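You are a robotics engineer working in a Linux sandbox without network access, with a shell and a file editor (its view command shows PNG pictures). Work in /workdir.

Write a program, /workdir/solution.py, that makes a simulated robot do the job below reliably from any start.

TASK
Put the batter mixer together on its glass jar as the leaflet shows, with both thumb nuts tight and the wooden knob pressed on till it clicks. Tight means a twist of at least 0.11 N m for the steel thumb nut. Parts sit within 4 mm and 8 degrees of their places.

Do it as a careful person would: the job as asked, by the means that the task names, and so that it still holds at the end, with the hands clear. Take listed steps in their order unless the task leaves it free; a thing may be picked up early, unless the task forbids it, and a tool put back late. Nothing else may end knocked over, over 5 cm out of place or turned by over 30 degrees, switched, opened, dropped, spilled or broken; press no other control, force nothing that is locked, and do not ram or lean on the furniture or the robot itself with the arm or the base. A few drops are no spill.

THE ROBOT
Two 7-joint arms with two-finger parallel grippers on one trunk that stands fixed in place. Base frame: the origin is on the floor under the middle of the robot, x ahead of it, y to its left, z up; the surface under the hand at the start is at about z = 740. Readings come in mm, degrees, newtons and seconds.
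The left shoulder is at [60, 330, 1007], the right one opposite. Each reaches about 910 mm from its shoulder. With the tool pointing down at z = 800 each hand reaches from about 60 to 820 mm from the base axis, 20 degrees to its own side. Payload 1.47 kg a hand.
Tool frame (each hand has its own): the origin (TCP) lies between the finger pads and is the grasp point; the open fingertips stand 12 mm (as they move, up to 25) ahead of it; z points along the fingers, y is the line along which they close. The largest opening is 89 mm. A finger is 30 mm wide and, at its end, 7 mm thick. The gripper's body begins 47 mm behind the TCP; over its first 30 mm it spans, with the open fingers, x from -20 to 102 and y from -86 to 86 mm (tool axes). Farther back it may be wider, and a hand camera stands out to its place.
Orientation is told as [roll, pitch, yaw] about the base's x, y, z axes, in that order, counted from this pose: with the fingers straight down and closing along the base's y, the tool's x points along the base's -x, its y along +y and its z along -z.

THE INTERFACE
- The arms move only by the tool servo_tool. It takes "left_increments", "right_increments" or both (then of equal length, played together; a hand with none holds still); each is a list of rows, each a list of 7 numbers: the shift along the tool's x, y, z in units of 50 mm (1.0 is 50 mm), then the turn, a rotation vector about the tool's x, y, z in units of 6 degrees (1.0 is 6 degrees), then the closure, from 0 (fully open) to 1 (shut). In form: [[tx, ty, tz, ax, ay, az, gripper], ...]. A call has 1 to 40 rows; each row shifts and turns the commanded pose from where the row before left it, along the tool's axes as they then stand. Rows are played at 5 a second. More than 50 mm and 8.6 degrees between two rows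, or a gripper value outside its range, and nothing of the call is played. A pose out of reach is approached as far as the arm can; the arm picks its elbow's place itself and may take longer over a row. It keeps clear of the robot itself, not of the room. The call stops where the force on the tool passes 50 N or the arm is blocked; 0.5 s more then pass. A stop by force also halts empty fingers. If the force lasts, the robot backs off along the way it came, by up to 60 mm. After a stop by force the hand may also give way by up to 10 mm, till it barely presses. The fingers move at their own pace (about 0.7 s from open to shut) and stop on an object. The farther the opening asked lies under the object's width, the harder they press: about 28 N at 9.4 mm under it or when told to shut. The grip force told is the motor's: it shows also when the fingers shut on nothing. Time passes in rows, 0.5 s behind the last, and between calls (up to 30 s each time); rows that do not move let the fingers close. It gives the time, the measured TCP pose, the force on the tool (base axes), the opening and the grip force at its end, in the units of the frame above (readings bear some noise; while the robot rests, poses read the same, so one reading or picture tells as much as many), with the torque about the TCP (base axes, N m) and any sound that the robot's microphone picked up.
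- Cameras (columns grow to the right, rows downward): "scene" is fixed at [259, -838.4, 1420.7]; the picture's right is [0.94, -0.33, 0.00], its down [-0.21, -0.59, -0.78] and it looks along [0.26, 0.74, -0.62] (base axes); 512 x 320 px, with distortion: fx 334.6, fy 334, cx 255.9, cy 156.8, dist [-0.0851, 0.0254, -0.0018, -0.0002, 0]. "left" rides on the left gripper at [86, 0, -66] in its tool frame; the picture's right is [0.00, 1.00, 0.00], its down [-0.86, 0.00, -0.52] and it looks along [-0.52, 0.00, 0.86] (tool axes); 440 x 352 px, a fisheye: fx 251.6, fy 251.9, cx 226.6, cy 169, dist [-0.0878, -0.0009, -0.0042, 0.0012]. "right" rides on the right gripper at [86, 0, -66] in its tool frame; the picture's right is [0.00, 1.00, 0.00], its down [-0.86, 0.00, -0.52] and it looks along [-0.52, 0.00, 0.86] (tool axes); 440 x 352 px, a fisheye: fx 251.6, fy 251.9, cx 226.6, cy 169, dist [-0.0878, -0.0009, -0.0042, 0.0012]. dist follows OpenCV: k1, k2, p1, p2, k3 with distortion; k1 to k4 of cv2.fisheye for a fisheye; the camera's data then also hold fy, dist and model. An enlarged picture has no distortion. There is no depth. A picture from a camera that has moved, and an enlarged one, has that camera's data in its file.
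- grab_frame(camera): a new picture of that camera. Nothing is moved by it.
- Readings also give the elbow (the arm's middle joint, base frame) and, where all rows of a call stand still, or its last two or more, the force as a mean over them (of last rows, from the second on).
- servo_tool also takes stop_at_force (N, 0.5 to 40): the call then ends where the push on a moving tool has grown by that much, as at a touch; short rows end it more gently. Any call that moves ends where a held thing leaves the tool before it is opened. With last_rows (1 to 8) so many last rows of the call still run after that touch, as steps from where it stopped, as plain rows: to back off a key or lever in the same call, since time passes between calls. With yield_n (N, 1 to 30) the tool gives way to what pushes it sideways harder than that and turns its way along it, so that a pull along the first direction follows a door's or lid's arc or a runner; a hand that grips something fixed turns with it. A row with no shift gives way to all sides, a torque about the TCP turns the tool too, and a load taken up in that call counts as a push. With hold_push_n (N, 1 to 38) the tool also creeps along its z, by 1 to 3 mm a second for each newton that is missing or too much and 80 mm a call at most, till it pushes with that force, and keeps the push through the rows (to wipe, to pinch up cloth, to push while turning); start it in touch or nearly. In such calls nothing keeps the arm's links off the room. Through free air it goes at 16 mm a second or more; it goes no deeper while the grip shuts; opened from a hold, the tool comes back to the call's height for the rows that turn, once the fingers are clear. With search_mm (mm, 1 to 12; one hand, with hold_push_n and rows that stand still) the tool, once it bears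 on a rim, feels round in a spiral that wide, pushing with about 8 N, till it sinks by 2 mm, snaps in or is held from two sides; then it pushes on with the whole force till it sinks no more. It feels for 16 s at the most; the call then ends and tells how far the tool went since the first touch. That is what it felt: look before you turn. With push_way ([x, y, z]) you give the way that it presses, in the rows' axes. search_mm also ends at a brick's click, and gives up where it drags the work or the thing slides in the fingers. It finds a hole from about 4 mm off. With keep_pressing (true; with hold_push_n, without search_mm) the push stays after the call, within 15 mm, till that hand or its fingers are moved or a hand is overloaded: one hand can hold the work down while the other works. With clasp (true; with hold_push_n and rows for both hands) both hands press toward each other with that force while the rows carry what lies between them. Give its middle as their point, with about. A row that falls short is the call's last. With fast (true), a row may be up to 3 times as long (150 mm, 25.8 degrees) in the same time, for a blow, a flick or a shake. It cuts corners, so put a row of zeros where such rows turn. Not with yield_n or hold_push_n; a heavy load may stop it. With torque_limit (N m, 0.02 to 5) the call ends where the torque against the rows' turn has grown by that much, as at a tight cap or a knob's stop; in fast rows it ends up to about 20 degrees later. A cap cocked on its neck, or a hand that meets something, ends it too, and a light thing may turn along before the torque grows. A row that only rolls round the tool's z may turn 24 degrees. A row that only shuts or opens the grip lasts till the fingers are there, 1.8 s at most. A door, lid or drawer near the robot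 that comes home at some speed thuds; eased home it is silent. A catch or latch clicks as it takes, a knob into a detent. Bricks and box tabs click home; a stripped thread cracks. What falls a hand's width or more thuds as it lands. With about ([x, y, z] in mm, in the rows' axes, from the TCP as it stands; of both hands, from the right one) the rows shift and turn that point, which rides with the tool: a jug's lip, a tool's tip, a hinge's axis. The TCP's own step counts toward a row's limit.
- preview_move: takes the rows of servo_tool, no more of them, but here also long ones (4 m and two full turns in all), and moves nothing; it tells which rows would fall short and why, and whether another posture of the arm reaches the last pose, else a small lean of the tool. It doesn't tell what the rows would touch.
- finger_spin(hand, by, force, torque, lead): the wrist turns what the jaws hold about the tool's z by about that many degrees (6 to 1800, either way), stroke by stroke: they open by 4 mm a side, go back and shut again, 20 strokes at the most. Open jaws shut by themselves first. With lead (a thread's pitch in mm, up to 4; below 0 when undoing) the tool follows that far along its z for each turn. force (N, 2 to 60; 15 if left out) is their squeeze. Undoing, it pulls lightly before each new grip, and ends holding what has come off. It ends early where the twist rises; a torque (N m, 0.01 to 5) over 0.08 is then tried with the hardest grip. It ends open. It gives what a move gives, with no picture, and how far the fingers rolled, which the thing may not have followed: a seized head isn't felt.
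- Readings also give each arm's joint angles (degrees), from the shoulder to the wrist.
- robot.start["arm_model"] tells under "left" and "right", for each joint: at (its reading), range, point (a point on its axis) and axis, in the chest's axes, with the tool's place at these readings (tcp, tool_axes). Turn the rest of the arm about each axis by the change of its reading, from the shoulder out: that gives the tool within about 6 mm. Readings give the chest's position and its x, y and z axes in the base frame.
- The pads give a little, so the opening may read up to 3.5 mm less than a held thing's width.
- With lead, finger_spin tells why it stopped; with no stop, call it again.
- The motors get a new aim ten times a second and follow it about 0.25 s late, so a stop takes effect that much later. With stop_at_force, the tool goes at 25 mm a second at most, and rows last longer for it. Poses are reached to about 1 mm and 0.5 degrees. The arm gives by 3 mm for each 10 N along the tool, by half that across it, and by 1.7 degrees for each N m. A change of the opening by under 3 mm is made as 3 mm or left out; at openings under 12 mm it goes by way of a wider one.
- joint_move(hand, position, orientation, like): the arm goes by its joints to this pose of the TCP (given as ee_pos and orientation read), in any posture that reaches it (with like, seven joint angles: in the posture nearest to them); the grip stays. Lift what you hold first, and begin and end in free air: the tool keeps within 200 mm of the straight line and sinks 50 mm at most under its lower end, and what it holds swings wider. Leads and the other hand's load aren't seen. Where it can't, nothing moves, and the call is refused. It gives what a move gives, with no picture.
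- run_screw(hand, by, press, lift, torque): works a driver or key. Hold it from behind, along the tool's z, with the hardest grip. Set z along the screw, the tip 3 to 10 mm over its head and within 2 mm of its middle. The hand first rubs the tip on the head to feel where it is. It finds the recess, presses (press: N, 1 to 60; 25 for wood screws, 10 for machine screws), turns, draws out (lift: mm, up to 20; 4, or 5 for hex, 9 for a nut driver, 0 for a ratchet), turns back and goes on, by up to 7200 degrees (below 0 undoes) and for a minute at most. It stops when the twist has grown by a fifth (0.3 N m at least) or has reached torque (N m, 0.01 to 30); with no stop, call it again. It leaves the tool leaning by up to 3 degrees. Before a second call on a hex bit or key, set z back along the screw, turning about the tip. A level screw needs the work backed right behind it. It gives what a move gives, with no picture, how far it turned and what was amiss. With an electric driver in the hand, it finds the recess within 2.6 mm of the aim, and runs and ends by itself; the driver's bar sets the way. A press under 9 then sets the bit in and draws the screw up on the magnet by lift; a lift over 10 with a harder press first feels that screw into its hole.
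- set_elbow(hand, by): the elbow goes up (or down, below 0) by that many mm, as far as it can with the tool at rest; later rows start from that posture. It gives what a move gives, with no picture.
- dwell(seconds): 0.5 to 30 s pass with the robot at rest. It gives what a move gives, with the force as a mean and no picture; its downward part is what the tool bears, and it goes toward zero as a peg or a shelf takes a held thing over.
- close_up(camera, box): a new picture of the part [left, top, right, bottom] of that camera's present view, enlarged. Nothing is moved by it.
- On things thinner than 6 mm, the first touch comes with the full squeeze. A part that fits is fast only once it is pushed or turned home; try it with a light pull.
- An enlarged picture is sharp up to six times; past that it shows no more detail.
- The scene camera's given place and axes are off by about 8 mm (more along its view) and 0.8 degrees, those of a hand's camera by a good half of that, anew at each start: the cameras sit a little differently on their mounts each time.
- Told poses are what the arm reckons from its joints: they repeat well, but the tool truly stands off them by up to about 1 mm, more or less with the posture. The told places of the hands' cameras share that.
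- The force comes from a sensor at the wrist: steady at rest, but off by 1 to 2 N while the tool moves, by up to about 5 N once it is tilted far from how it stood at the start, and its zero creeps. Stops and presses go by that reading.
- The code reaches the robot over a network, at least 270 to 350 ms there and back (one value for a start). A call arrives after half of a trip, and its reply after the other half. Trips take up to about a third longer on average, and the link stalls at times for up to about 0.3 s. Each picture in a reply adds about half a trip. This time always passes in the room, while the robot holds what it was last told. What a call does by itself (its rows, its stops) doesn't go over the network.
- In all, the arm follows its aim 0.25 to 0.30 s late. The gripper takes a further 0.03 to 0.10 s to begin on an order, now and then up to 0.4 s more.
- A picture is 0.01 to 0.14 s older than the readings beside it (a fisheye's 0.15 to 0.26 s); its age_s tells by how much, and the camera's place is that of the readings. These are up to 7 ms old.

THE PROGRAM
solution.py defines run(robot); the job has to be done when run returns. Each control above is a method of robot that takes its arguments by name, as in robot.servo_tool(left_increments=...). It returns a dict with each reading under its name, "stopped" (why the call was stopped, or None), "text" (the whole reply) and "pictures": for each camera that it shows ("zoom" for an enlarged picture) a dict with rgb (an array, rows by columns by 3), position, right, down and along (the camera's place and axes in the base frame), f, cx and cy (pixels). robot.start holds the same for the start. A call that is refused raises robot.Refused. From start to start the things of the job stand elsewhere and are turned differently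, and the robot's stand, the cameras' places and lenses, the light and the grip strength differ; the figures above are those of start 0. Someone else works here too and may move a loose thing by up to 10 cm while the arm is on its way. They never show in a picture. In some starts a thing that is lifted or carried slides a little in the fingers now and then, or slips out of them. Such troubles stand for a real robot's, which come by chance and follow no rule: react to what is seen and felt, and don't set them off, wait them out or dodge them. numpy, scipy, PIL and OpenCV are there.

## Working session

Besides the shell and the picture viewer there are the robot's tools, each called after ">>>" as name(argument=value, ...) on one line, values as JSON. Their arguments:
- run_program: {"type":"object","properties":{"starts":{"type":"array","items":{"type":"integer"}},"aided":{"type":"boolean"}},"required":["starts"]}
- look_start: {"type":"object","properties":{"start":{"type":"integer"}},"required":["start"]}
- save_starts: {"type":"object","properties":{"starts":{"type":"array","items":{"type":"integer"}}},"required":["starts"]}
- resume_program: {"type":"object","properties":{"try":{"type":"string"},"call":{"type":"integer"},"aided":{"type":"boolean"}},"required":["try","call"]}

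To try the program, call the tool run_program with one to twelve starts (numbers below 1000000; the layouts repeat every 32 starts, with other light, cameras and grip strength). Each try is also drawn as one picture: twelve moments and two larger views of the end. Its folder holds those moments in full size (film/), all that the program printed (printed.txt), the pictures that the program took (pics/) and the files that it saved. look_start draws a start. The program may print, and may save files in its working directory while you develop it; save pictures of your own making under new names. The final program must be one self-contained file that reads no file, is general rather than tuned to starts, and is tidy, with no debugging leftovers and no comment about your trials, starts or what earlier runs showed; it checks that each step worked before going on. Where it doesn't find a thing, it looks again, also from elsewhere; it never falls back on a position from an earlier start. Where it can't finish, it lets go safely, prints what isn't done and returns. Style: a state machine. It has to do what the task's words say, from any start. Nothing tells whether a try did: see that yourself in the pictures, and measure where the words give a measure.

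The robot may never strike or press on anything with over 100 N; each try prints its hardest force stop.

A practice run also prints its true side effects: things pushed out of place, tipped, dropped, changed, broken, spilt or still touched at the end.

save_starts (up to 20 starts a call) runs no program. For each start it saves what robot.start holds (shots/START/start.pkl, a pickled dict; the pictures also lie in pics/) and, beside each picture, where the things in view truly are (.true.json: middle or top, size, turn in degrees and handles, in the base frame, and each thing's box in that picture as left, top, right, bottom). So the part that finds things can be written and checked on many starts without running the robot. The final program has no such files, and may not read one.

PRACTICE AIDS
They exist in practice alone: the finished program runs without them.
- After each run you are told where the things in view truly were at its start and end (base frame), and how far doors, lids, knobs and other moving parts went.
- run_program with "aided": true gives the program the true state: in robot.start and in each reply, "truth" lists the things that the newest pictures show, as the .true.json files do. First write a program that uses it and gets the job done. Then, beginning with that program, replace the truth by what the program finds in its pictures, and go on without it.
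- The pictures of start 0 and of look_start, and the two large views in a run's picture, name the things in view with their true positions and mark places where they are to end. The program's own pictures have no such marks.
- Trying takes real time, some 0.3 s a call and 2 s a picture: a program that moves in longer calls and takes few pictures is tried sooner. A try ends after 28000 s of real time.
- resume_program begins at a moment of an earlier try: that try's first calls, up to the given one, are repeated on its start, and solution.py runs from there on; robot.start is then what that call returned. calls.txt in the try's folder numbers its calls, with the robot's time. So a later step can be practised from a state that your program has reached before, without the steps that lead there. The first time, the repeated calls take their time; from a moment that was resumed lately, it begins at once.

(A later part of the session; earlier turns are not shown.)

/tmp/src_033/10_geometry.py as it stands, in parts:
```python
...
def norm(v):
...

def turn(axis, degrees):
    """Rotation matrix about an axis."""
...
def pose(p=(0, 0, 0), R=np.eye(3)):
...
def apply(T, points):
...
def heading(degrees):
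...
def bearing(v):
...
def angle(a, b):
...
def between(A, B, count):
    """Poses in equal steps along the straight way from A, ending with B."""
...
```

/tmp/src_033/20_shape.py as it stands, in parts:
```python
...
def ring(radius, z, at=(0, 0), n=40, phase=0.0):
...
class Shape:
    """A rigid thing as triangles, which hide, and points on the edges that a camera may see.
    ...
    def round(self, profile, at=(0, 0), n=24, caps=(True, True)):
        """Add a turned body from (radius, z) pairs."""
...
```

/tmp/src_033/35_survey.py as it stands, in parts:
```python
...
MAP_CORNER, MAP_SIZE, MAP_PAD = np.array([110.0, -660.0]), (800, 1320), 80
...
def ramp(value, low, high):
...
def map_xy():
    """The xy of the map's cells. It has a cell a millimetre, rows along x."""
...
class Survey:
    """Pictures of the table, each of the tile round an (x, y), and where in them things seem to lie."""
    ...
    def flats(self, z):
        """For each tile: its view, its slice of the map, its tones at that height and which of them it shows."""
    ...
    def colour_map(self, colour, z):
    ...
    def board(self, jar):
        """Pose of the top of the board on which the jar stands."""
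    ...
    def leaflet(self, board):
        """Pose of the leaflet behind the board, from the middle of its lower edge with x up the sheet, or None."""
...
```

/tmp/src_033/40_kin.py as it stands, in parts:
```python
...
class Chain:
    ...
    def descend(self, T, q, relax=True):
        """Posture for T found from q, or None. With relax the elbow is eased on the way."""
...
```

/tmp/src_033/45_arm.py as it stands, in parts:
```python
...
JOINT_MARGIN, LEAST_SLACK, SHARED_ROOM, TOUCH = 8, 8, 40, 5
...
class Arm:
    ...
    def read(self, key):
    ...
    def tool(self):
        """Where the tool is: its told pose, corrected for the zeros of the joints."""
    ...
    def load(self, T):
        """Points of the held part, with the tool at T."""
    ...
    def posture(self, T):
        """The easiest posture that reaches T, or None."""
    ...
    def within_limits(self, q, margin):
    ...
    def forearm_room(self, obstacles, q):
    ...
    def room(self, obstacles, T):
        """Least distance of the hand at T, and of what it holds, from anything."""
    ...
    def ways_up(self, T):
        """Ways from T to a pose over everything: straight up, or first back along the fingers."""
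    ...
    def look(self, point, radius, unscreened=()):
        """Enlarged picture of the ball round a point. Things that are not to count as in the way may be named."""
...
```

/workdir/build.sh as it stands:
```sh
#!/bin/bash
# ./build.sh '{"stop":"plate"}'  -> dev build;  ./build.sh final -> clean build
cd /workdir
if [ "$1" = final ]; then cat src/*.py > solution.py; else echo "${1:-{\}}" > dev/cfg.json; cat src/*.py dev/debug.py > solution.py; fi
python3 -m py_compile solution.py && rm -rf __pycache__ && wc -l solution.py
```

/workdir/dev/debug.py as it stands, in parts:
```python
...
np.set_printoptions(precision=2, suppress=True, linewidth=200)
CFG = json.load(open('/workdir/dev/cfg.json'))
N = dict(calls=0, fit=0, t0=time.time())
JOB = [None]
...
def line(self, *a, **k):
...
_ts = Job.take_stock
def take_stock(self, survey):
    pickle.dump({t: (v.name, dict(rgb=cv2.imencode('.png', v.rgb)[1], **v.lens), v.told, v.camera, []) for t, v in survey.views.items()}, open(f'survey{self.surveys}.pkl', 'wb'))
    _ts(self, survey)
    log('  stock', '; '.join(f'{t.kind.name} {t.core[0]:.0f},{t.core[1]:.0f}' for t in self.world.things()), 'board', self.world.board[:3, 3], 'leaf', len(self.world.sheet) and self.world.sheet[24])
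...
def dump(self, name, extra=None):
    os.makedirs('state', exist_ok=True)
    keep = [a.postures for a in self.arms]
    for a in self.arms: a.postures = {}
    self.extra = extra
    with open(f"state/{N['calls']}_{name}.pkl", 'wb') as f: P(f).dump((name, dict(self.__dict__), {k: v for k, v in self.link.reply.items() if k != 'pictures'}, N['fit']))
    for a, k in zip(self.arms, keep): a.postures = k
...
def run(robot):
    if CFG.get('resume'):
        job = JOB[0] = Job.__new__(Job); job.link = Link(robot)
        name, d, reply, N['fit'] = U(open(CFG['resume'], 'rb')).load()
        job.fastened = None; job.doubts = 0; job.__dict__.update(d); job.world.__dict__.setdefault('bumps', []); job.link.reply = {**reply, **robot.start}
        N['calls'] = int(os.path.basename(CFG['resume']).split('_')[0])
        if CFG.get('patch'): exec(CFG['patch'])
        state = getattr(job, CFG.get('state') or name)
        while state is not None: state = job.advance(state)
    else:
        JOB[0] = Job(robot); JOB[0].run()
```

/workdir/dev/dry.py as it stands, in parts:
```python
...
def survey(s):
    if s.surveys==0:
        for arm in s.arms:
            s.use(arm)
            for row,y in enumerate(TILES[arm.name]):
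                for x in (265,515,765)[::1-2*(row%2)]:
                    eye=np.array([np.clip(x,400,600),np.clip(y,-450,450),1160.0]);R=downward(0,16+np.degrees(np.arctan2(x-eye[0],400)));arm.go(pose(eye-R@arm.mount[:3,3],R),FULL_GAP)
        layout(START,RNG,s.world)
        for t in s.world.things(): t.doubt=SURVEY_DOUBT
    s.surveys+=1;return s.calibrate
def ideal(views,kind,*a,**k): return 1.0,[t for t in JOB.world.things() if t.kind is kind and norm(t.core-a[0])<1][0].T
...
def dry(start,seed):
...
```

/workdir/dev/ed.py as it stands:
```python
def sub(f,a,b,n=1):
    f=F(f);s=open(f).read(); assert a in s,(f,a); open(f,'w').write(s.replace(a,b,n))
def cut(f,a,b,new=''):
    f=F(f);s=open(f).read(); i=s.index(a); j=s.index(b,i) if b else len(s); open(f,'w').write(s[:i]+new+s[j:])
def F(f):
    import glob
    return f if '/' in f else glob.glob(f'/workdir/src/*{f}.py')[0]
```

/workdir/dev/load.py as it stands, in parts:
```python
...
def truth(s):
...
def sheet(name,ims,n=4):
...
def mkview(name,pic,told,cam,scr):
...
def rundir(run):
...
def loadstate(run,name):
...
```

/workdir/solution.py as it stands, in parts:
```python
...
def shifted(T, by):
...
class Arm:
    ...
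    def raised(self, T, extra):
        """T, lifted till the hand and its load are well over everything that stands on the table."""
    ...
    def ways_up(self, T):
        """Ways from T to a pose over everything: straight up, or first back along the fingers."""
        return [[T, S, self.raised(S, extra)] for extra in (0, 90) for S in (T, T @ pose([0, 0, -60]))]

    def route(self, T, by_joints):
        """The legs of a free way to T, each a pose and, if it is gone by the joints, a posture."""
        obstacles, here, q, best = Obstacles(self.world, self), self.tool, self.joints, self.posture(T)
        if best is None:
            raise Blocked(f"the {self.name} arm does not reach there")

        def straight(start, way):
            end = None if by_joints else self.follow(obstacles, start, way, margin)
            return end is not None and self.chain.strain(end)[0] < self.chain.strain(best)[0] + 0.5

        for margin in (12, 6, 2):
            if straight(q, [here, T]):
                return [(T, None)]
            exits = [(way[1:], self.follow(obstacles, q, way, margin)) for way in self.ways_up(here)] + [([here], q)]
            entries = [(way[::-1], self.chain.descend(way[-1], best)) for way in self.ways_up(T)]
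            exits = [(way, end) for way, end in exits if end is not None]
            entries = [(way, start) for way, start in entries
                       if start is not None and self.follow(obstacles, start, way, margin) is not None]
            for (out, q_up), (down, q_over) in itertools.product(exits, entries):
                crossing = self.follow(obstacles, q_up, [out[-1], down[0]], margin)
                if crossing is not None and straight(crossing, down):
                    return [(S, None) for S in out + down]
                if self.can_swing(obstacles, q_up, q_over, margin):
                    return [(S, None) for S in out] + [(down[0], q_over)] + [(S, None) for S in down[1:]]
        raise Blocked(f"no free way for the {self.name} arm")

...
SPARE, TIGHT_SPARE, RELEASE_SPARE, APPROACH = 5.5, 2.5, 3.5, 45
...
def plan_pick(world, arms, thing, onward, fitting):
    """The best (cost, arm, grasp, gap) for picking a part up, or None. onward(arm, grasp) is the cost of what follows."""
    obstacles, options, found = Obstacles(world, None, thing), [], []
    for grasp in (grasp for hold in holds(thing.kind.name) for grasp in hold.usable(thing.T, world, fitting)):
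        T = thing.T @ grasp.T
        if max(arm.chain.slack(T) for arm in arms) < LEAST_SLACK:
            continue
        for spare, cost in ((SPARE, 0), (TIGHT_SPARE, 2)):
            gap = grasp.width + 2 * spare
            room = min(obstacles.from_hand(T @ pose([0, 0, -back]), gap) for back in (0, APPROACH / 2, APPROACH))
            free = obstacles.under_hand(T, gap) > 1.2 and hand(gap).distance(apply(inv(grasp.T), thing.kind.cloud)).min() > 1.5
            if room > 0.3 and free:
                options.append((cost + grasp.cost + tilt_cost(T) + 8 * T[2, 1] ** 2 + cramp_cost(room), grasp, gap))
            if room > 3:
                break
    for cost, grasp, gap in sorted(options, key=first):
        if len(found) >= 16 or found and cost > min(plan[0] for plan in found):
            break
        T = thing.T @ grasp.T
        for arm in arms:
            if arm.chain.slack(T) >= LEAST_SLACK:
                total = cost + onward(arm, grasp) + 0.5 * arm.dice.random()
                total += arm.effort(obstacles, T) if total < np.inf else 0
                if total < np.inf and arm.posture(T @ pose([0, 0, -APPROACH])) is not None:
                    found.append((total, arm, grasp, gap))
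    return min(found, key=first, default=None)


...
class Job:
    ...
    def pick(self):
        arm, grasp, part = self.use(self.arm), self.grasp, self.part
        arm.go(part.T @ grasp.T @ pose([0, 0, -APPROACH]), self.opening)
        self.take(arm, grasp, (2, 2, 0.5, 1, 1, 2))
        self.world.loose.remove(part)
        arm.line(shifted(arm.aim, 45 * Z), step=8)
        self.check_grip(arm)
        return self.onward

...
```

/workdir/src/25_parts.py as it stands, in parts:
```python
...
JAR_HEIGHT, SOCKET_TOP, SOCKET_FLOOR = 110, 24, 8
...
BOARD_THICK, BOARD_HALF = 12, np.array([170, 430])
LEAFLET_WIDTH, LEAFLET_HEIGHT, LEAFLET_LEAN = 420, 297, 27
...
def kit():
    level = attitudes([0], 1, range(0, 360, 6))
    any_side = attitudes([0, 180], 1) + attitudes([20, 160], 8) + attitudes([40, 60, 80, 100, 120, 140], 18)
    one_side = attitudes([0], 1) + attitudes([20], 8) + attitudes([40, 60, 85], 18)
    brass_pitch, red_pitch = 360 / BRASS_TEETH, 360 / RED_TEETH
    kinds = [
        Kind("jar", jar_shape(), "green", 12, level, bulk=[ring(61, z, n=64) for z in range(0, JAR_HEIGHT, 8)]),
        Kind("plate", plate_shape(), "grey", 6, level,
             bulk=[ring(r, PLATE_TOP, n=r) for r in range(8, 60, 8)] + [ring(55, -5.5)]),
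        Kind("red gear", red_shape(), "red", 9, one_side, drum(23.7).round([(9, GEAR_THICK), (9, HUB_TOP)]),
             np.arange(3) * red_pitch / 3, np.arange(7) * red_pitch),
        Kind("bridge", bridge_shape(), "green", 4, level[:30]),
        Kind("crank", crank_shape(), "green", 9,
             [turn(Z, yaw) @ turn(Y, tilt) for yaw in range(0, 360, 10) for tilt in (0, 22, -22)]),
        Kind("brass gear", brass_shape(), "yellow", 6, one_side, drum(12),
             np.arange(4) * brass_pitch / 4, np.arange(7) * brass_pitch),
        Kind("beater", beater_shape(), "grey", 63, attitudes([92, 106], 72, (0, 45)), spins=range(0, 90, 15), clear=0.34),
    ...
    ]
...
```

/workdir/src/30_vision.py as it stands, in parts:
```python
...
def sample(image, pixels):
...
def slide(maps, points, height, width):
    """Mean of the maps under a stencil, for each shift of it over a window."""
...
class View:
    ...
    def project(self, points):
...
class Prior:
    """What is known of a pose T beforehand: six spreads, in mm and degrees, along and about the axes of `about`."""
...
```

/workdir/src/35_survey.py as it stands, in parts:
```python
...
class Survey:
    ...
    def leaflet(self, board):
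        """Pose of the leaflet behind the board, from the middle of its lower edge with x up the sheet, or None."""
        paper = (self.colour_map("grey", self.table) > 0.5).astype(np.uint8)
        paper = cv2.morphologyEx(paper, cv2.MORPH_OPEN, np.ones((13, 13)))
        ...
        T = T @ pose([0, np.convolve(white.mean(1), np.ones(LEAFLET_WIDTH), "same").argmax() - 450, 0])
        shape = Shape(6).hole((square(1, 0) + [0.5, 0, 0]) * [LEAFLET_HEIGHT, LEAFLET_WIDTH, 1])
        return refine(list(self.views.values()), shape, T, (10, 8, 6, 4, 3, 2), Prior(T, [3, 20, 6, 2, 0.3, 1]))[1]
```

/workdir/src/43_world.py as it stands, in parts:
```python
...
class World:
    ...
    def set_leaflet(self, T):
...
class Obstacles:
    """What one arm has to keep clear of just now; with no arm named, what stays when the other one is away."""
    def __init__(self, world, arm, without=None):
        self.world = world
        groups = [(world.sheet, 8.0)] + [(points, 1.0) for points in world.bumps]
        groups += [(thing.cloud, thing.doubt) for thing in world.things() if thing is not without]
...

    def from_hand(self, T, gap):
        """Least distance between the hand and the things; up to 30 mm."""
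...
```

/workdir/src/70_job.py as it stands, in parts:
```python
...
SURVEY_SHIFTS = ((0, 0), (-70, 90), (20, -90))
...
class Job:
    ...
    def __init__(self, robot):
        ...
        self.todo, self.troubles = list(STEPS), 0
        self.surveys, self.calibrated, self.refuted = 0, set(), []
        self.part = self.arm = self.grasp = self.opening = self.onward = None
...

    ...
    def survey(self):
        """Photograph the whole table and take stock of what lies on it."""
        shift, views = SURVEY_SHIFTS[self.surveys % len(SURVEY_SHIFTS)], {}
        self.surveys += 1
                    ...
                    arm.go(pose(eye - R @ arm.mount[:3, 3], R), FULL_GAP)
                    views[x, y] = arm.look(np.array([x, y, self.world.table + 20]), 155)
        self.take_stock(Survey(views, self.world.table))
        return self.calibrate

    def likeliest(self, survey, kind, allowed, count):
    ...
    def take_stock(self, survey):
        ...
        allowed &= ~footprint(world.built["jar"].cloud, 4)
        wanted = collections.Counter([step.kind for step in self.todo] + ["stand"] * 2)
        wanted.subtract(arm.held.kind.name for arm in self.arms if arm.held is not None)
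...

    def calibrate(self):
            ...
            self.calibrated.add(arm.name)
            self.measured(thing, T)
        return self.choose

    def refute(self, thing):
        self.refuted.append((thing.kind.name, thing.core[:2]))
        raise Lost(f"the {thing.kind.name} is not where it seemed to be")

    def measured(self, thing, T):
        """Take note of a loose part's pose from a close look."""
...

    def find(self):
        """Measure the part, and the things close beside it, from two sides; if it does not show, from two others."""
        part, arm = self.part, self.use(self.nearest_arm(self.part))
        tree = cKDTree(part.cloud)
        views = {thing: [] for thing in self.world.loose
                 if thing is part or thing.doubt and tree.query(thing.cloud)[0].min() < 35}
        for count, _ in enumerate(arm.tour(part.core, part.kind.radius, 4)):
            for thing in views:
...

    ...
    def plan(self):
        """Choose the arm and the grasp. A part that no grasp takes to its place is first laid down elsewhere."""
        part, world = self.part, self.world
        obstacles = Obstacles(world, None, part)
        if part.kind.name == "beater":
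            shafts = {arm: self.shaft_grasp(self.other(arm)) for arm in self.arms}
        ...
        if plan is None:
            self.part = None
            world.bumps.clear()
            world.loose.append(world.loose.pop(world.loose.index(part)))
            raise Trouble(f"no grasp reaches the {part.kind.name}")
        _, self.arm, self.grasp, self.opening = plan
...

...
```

View /workdir/dev/m.png

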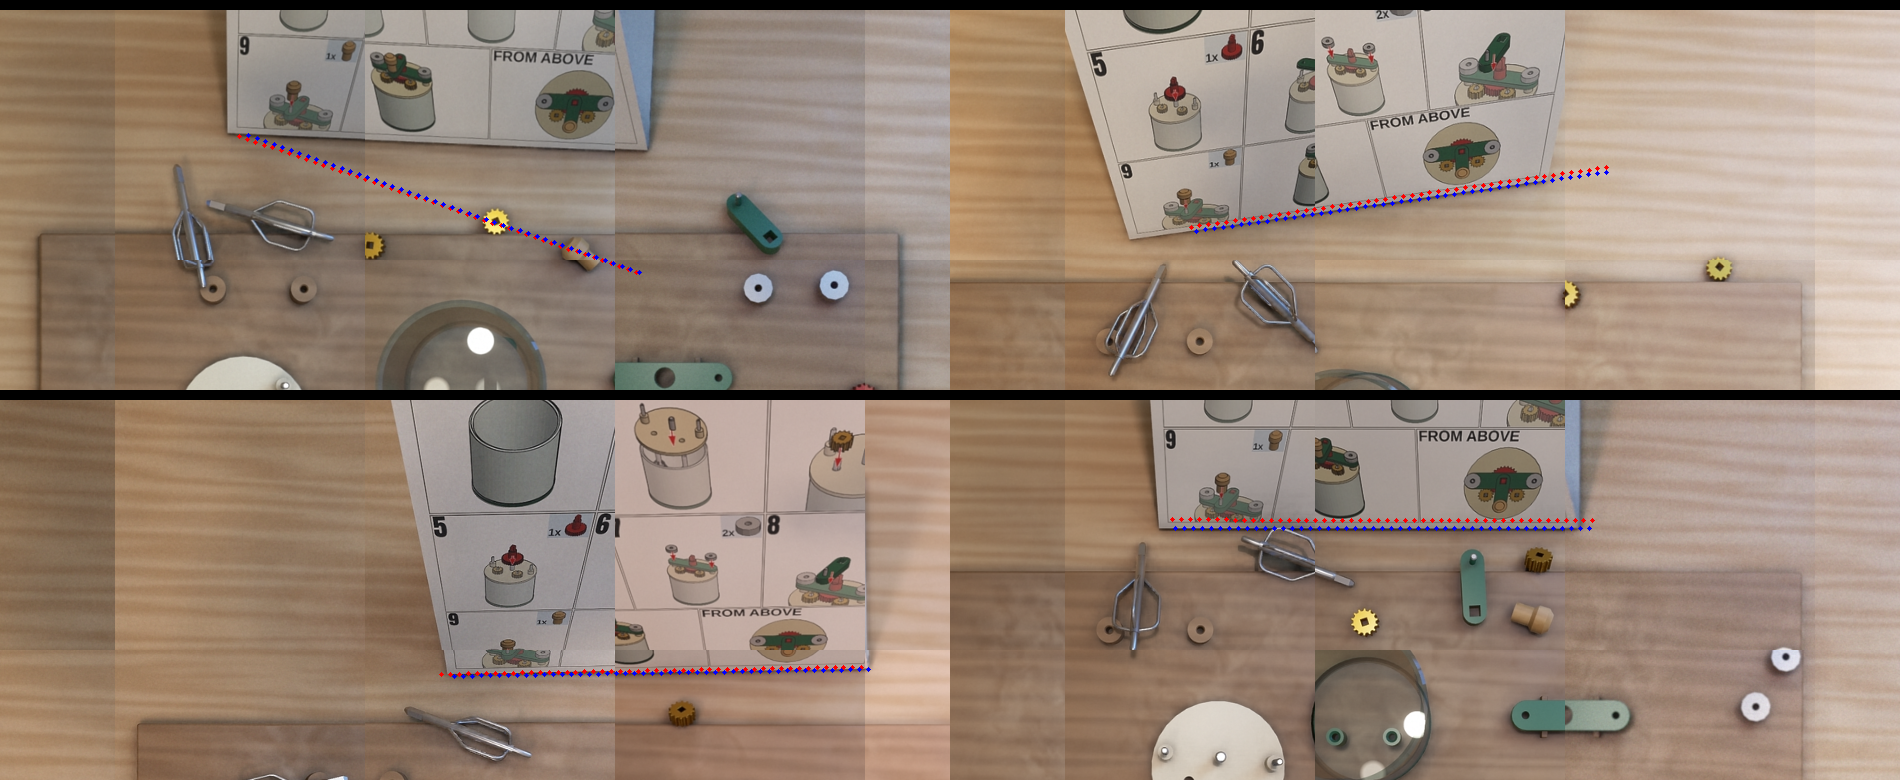

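```bash
cd /workdir; cat > /tmp/e.py <<'E'
exec(open('/workdir/dev/ed.py').read())
cut('survey','''        paper = (self.colour_map("grey", self.table)''','''        shape = Shape(6).hole''','''        paling = np.zeros(MAP_SIZE, np.float32)
        for _, part, tone, seen in self.flats(self.table):
            step = cv2.filter2D(tone[..., 2], -1, np.array([[1, 1, 1, 1, 0, -1, -1, -1, -1]]).T / 4)
            paling[part] = np.maximum(paling[part], ramp(step, 0.03, 0.25) * seen)
        paling *= (map_xy() - board[:2, 3]) @ board[:2, 0] > BOARD_HALF[0] + 5
        maps, found = np.pad((paling * 255).astype(np.uint8), LEAFLET_WIDTH)[None], []
        for yaw in np.arange(-15, 15.1, 0.75):
            cells = np.round(LEAFLET_WIDTH * (1 + np.outer(np.linspace(-0.5, 0.5, 70), heading(yaw + 90)[:2]))).astype(int)
            score = cv2.GaussianBlur(slide(maps, [(0, *cell) for cell in cells], *MAP_SIZE), (0, 0), 1.5)
            xy = MAP_CORNER + np.unravel_index(score.argmax(), score.shape)
            found.append((score.max(), pose([*xy, self.table], turn(Z, yaw) @ turn(Y, LEAFLET_LEAN - 90))))
        score, T = max(found, key=first)
        if score < 0.15:
            return None
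''')
sub('survey','(10, 8, 6, 4, 3, 2), Prior(T, [3, 20, 6, 2, 0.3, 1]))[1]','(8, 6, 4, 3, 2), Prior(T, [1, 10, 2, 0.5, 0.3, 0.5]))[1]')
E
python3 /tmp/e.py; cat > /tmp/lf.py <<'E'
exec(open('/workdir/dev/load.py').read())
ims=[]
for run in sys.argv[1:]:
    D=pickle.load(open(f'{rundir(run)}/survey1.pkl','rb'));V={t:mkview(*v) for t,v in D.items()}
    s=int(run.split('start')[1]);b=[t for t in truth(s) if 'board' in t['name']][0]['centre']
    S=Survey(V,740.);t=time.time();L=S.leaflet(pose([b[0],b[1],752]))
    print(run,'leaf',L[:3,3]-[b[0],b[1],0],'%.1f'%bearing(L[:3,1]),'%.1fs'%(time.time()-t))
    im=np.zeros((*MAP_SIZE,3),np.uint8)
    for (tile,view) in V.items():
        low=np.maximum(np.array(tile)-125-MAP_CORNER,0).astype(int);high=np.minimum(np.array(tile)+125-MAP_CORNER,MAP_SIZE).astype(int)
        part=np.s_[low[0]:high[0],low[1]:high[1]];xy=np.moveaxis(np.mgrid[part],0,-1)+MAP_CORNER
        im[part]=sample(view.rgb,view.project(np.dstack([xy,np.full(xy.shape[:2],740.)])))
    for q in apply(L,[[0,a,0] for a in range(-210,211,14)]): cv2.circle(im,(int(q[1]-MAP_CORNER[1]),int(q[0]-MAP_CORNER[0])),3,(0,0,255),-1)
    ims.append(cv2.resize(im[470:790,230:1130][::-1,::-1],None,fx=.5,fy=.5,interpolation=cv2.INTER_AREA))
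sheet('/workdir/dev/m.png',ims,4)
E
OMP_NUM_THREADS=1 python3 /tmp/lf.py $(cd runs; ls -d 034_* 030_* 033_start12 033_start13 029_* | while read d; do [ -f $d/survey1.pkl ] && echo $d; done)
```

```text
030_start1 leaf [ 259.7  -112.32  739.91] 104.9 0.5s
030_start10 leaf [263.54 -13.87 740.19] 96.8 0.5s
030_start11 leaf [229.42 -55.72 739.9 ] 92.3 0.5s
030_start2 leaf [ 237.55 -108.34  739.79] 91.0 0.5s
030_start3 leaf [238.58 -76.78 739.09] 85.5 0.5s
030_start4 leaf [258.19   4.76 739.81] 77.2 0.5s
030_start6 leaf [211.37  73.96 740.08] 95.2 0.4s
030_start7 leaf [235.01  -5.97 740.08] 82.3 0.4s
033_start12 leaf [207.63  59.43 740.23] 93.1 0.5s
033_start13 leaf [217.84 -14.76 739.95] 84.1 0.5s
034_start14 leaf [249.38  31.19 740.16] 98.2 0.5s
034_start15 leaf [262.     6.8  740.04] 91.3 0.5s
034_start16 leaf [256.44 -75.11 739.45] 89.0 0.5s
034_start20 leaf [224.12 -82.38 739.62] 91.0 0.6s
034_start23 leaf [256.15  13.94 739.37] 100.0 0.5s
034_start29 leaf [243.59 -42.72 740.23] 91.1 0.5s
034_start31 leaf [224.48  -2.53 740.18] 89.9 0.5s
034_start5 leaf [259.36  40.98 739.74] 87.3 0.5s
```

View /workdir/dev/m.png

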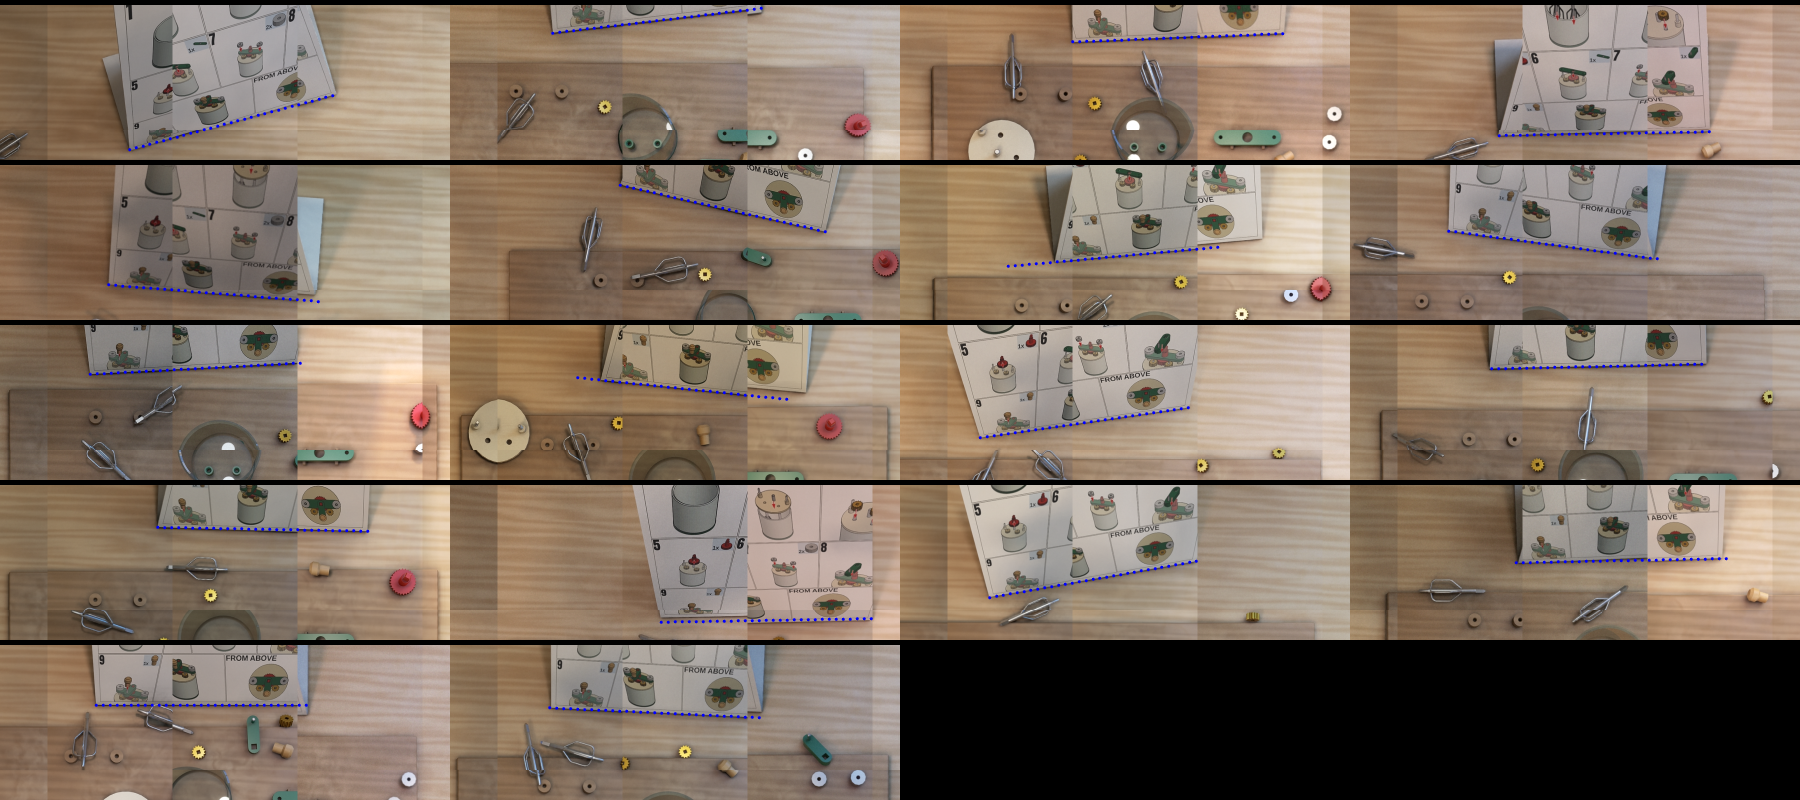

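```bash
cd /workdir; cat > /tmp/e.py <<'E'
exec(open('/workdir/dev/ed.py').read())
sub('survey','np.arange(-15, 15.1, 0.75)','np.arange(-21, 21.1, 0.75)')
sub('parts','bulk=[ring(61, z, n=64) for z in range(0, JAR_HEIGHT, 8)]),','clear=0.3,\n             bulk=[ring(61, z, n=64) for z in range(0, JAR_HEIGHT, 8)]),')
sub('job','''        self.surveys, self.calibrated, self.refuted = 0, set(), []''','''        self.surveys, self.views, self.calibrated, self.refuted = 0, {}, set(), []''')
sub('job','''        shift, views = SURVEY_SHIFTS[self.surveys % len(SURVEY_SHIFTS)], {}''','''        shift = SURVEY_SHIFTS[self.surveys % len(SURVEY_SHIFTS)]''')
sub('job','''                    views[x, y] = arm.look(np.array([x, y, self.world.table + 20]), 155)
        self.take_stock(Survey(views, self.world.table))
        return self.calibrate
''','''                    self.views[x, y] = arm.look(np.array([x, y, self.world.table + 20]), 155)
        self.take_stock()
        return self.calibrate if len(self.calibrated) < len(self.arms) else self.choose
''')
sub('job','''    def take_stock(self, survey):
        world, xy = self.world, map_xy()
''','''    def take_stock(self):
        world, xy, survey = self.world, map_xy(), Survey(self.views, self.world.table)
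''')
sub('job','''[step.kind for step in self.todo] + ["stand"] * 2)''','''[step.kind for step in self.todo if step.label not in world.built] + ["stand"] * 2)''')
sub('job','''            self.measured(thing, T)
        return self.choose
''','''            self.measured(thing, T)
            for view in self.views.values():
                view.camera = view.told @ correction if view.name == arm.name else view.camera
        self.world.board = None
        self.take_stock()
        return self.choose
''')
sub('job','''            self.part = None
            world.bumps.clear()
            world.loose.append(world.loose.pop(world.loose.index(part)))
''','''            self.part, world.bumps = None, []
            world.loose = [thing for thing in world.loose if thing not in (part, *self.doubtful_beside(part))] + [part]
''')
sub('job','''    def find(self):''','''    def doubtful_beside(self, part):
        tree = cKDTree(part.cloud)
        return [thing for thing in self.world.loose if thing.doubt and tree.query(thing.cloud)[0].min() < 35]

    def find(self):''')
sub('job','''        tree = cKDTree(part.cloud)
        views = {thing: [] for thing in self.world.loose
                 if thing is part or thing.doubt and tree.query(thing.cloud)[0].min() < 35}
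''','''        views = {thing: [] for thing in (part, *self.doubtful_beside(part))}
''')
sub('job','''"""Choose the arm and the grasp. A part that no grasp takes to its place is first laid down elsewhere."""''','''"""Choose the arm and the grasp. A part that no grasp takes to its place is first laid down elsewhere.

        If there is no grasp at all, the things beside it that the close look did not bear out are forgotten.
        """''')
sub('world','(world.sheet, 8.0)','(world.sheet, 7.0)')
sub('/workdir/dev/debug.py','''def take_stock(self, survey):
    pickle.dump({t: (v.name, dict(rgb=cv2.imencode('.png', v.rgb)[1], **v.lens), v.told, v.camera, []) for t, v in survey.views.items()}, open(f'survey{self.surveys}.pkl', 'wb'))
    _ts(self, survey)''','''def take_stock(self):
    pickle.dump({t: (v.name, dict(rgb=cv2.imencode('.png', v.rgb)[1], **v.lens), v.told, v.camera, []) for t, v in self.views.items()}, open(f'survey{self.surveys}.pkl', 'wb'))
    _ts(self)''')
sub('/workdir/dev/debug.py',"dump((name, dict(self.__dict__),","dump((name, {**self.__dict__, 'views': {}},")
sub('/workdir/dev/debug.py',"job.fastened = None; job.doubts = 0;","job.fastened = None; job.doubts = 0; job.views = {};")
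sub('/workdir/dev/dry.py',"    s.surveys+=1;return s.calibrate","    s.surveys+=1;s.B=s.world.board;return s.calibrate if len(s.calibrated)<2 else s.choose\nJob.take_stock=lambda s:setattr(s.world,'board',s.B)")
E
python3 /tmp/e.py; cat > /tmp/pl.py <<'E'
exec(open('/workdir/dev/load.py').read())
for run,st in [a.split(':') for a in sys.argv[1:]]:
    job=loadstate(run,st);w=job.world
    D=pickle.load(open(f'{rundir(run)}/survey1.pkl','rb'));V={t:mkview(*v) for t,v in D.items()}
    for v in V.values(): v.camera=v.told@{a.name:a for a in job.arms}[v.name].correction
    S=Survey(V,740.);w.board=S.board(w.built['jar'].core);w.set_leaflet(S.leaflet(w.board));part=job.part
    for i in range(2):
      try:
        t=time.time();job.part=part;job.plan();T=job.part.T@job.grasp.T
        print(run,st,job.arm.name,job.onward.__name__,'w',job.grasp.width,'cost %.1f'%job.grasp.cost,'tilt %.0f'%angle(T[:3,2],-Z),'g',job.grasp.T[:3,3],'cam',job.grasp.T[2,0].round(2),'room %.1f'%Obstacles(job.world,None,job.part).from_hand(T,job.opening),'%.1fs'%(time.time()-t));break
      except Trouble as e: print(run,st,e)
E
OMP_NUM_THREADS=1 python3 /tmp/pl.py 034_start5:334_plan 034_start31:459_plan 034_start14:321_plan; cat > /tmp/bl.py <<'E'
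exec(open('/workdir/dev/load.py').read())
for run,st in [a.split(':') for a in sys.argv[1:]]:
    job=loadstate(run,st);name,T=job.extra;arm=[a for a in job.arms if a.name==name][0];obs=Obstacles(job.world,arm)
    print(run,'q',arm.joints,'tool',arm.tool[:3,3],arm.tool[:3,2],arm.tool[:3,0],'goal q',arm.posture(T))
    for tag,ways,q0 in (('exit',arm.ways_up(arm.tool),arm.joints),('entry',arm.ways_up(T),arm.posture(T))):
      for way in ways:
        q=q0;out=[]
        for A,B in zip(way,way[1:]):
            for S in between(A,B,int(norm(B[:3,3]-A[:3,3])/15)+1):
                q=arm.chain.descend(S,q,relax=False) if q is not None else None
                out.append('%.0f/%s'%(arm.room(obs,S),'x' if q is None else '%.0f%s'%(arm.forearm_room(obs,q),'' if arm.within_limits(q,JOINT_MARGIN) else 'L')))
        print(' ',tag,' '.join(out),q)
E
OMP_NUM_THREADS=1 python3 /tmp/bl.py 034_start31:404_blocked 034_start20:572_blocked
```

```text
034_start5 334_plan left park w 24.8 cost 4.2 tilt 15 g [-3.04 -5.09 30.24] cam 0.26 room 8.3 2.5s
034_start31 459_plan no grasp reaches the brass gear
034_start31 459_plan right fit w 24.8 cost 4.5 tilt 10 g [ 6.42  4.24 30.66] cam -0.71 room 5.9 0.5s
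034_start14 321_plan no grasp reaches the brass gear
034_start14 321_plan right fit w 24.8 cost 2.9 tilt 0 g [ 0.    0.   26.88] cam 0.0 room 30.0 2.0s
034_start31 q [13.  60.6  1.7 49.2 25.3 84.8 59.4] tool [664.41  71.79 827.72] [-0.32 -0.38 -0.87] [ 0.54  0.68 -0.5 ] goal q [25.04 26.93  0.91 64.41  4.36 98.44 26.12]
  exit 2/40 3/40 0/40 0/40 0/40 3/40 9/40 22/40 30/40 30/40 30/40 30/40 30/40 [11.66 41.88  1.56 56.12 25.56 95.98 63.55]
  exit 10/40 16/40 19/40 25/x 23/x 26/x 30/x 30/x 30/x 30/x 30/x 30/x 30/x None
  exit 2/40 3/40 0/40 0/40 0/40 2/40 12/40 26/40 30/40 30/40 30/40 30/40 30/40 30/40 30/40 30/40 30/40 30/40 30/40 [ 10.39  31.56   1.51  58.27  26.17 103.84  66.1 ]
  exit 10/40 16/40 19/40 25/x 24/x 29/x 30/x 30/x 30/x 30/x 30/x 30/x 30/x 30/x 30/x 30/x 30/x 30/x 30/x None
  entry 30/40 30/40 [25.04 26.93  0.91 64.41  4.36 98.44 26.12]
  entry 30/40 30/40 30/40 30/40 30/40 30/40 [ 24.53  26.11   0.71  55.63   4.51 108.06  26.19]
  entry 30/40 30/40 30/40 [ 25.01  28.55   0.95  58.22   4.38 102.99  26.47]
  entry 30/40 30/40 30/40 30/40 30/40 30/40 [ 24.53  26.11   0.71  55.63   4.51 108.06  26.19]
034_start20 q [-15.9 -13.3 -15.6 108.6  -3.6  84.3 -30.9] tool [ 400.62 -560.96 1099.4 ] [ 0.  0. -1.] [ 1. -0.  0.] goal q [ 78.15  49.34  -7.45  76.73 -51.78 117.55 135.69]
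  exit 30/40 30/40 [-16.01 -13.29 -15.74 108.59  -3.5   84.22 -30.83]
  exit 30/40 30/40 30/40 30/40 30/40 [-15.84 -10.78 -15.8   96.23  -2.83  94.14 -31.41]
  exit 30/40 30/40 [-16.01 -13.29 -15.74 108.59  -3.5   84.22 -30.83]
  exit 30/40 30/40 30/40 30/40 30/40 [-15.84 -10.78 -15.8   96.23  -2.83  94.14 -31.41]
  entry 30/15 24/5 14/-3 5/-12 -3/-19 -9/-25 -13/-30 [ 79.47  42.13  -8.67  75.58 -55.78 122.3  127.66]
  entry 22/5 12/-5 2/-17 -7/-28 -12/-33 -15/-38 -21/-47 -29/-56 -37/-65 -43/-72 [ 82.72  53.96  -9.39  56.24 -56.07 129.34 121.57]
  entry 30/15 24/5 14/-4 5/-12 -3/-19 -9/-25 -13/-31 -23/-41 -34/-52 -43/-61 -50/-69 -54/-75 -54/-79 [ 80.88  37.84 -10.33  69.89 -61.6  127.12 116.86]
  entry 22/5 12/-5 2/-17 -7/-28 -12/-34 -16/-39 -24/-50 -34/-60 -43/-69 -50/-77 -53/-83 -53/-87 -56/-88 -63/-97 -69/-109 -71/-120 [ 84.68  46.67 -11.1   56.04 -61.51 133.09 112.69]
```

```bash
cd /workdir; cat > /tmp/e.py <<'E'
exec(open('/workdir/dev/ed.py').read())
sub('grasp','''            room = min(obstacles.from_hand(T @ pose([0, 0, -back]), gap) for back in (0, APPROACH / 2, APPROACH))
''','''            way = [shifted(T, -share * APPROACH * along) for along in (T[:3, 2], -Z) for share in (0.5, 1)]
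            room = min(obstacles.from_hand(S, gap) for S in (T, *way))
''')
sub('job','arm.line(shifted(arm.aim, 45 * Z), step=8)','arm.line(shifted(arm.aim, APPROACH * Z), step=8)')
sub('arm','''        """Ways from T to a pose over everything: straight up, or first back along the fingers."""
        return [[T, S, self.raised(S, extra)] for extra in (0, 90) for S in (T, T @ pose([0, 0, -60]))]
''','''        """Ways from T to a pose over everything: straight up, or first back along the fingers or away from the mixer."""
        away = [shifted(T, 25 * heading(bearing(T[:3, 3] - jar.core))) for jar in list(self.world.built.values())[:1]]
        return [[T, S, self.raised(S, extra)] for extra in (0, 90) for S in (T, T @ pose([0, 0, -60]), *away)]
''')
sub('arm','''for way in self.ways_up(T)]
''','''for way in self.ways_up(T)] + [([T], best)]
''')
sub('/workdir/dev/debug.py',"CFG = json.load(open('/workdir/dev/cfg.json'))\n","")
sub('/workdir/build.sh','''echo "${1:-{\\}}" > dev/cfg.json; cat src/*.py dev/debug.py > solution.py''','''(cat src/*.py; echo "CFG = ${1:-{\\}}"; cat dev/debug.py) > solution.py''')
E
python3 /tmp/e.py; cat > /tmp/rt.py <<'E'
exec(open('/workdir/dev/load.py').read())
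for run,st in [a.split(':') for a in sys.argv[1:]]:
    job=loadstate(run,st);name,T=job.extra;arm=[a for a in job.arms if a.name==name][0];t=time.time()
    try: print([(S[:3,3].round(),q is not None) for S,q in arm.route(T,False)],'%.1f'%(time.time()-t))
    except Trouble as e: print(e)
E
export OMP_NUM_THREADS=1; python3 /tmp/rt.py 034_start31:404_blocked 034_start20:572_blocked; python3 /tmp/pl.py 034_start5:334_plan 034_start31:459_plan 033_start16:313_plan 033_start15:86_plan 033_start23:146_plan;  timeout 400 python3 dev/dry.py 1 31; ./build.sh '{"troubles":12}'; grep -n "^CFG" solution.py; free -m | head -2
```

```text
no free way for the left arm
no free way for the right arm
034_start5 334_plan left park w 24.8 cost 4.2 tilt 15 g [-3.04 -5.09 30.24] cam 0.26 room 8.3 2.5s
034_start31 459_plan no grasp reaches the brass gear
034_start31 459_plan right fit w 24.8 cost 4.5 tilt 10 g [ 6.42  4.24 30.66] cam -0.71 room 5.9 0.5s
033_start16 313_plan left hand_over w 2.7 cost 2.6 tilt 24 g [ 0.   35.04 49.  ] cam -0.97 room 7.6 4.1s
033_start15 86_plan left park w 8.8 cost 6.8 tilt 19 g [-10.63  18.4   90.31] cam 0.97 room 8.9 4.8s
033_start23 146_plan left hand_over w 31.3 cost 1.1 tilt 15 g [-20.7   20.7   49.04] cam -0.97 room 2.7 4.8s
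31 1 OK  calls 537 t 1013 cpu 83 [2.7, 'park:brass gear 1', 'held', 'held']
2296 solution.py
2160:CFG = {"troubles":12}
               total        used        free      shared  buff/cache   available
Mem:            3984         382        3307          13         539        3601
```

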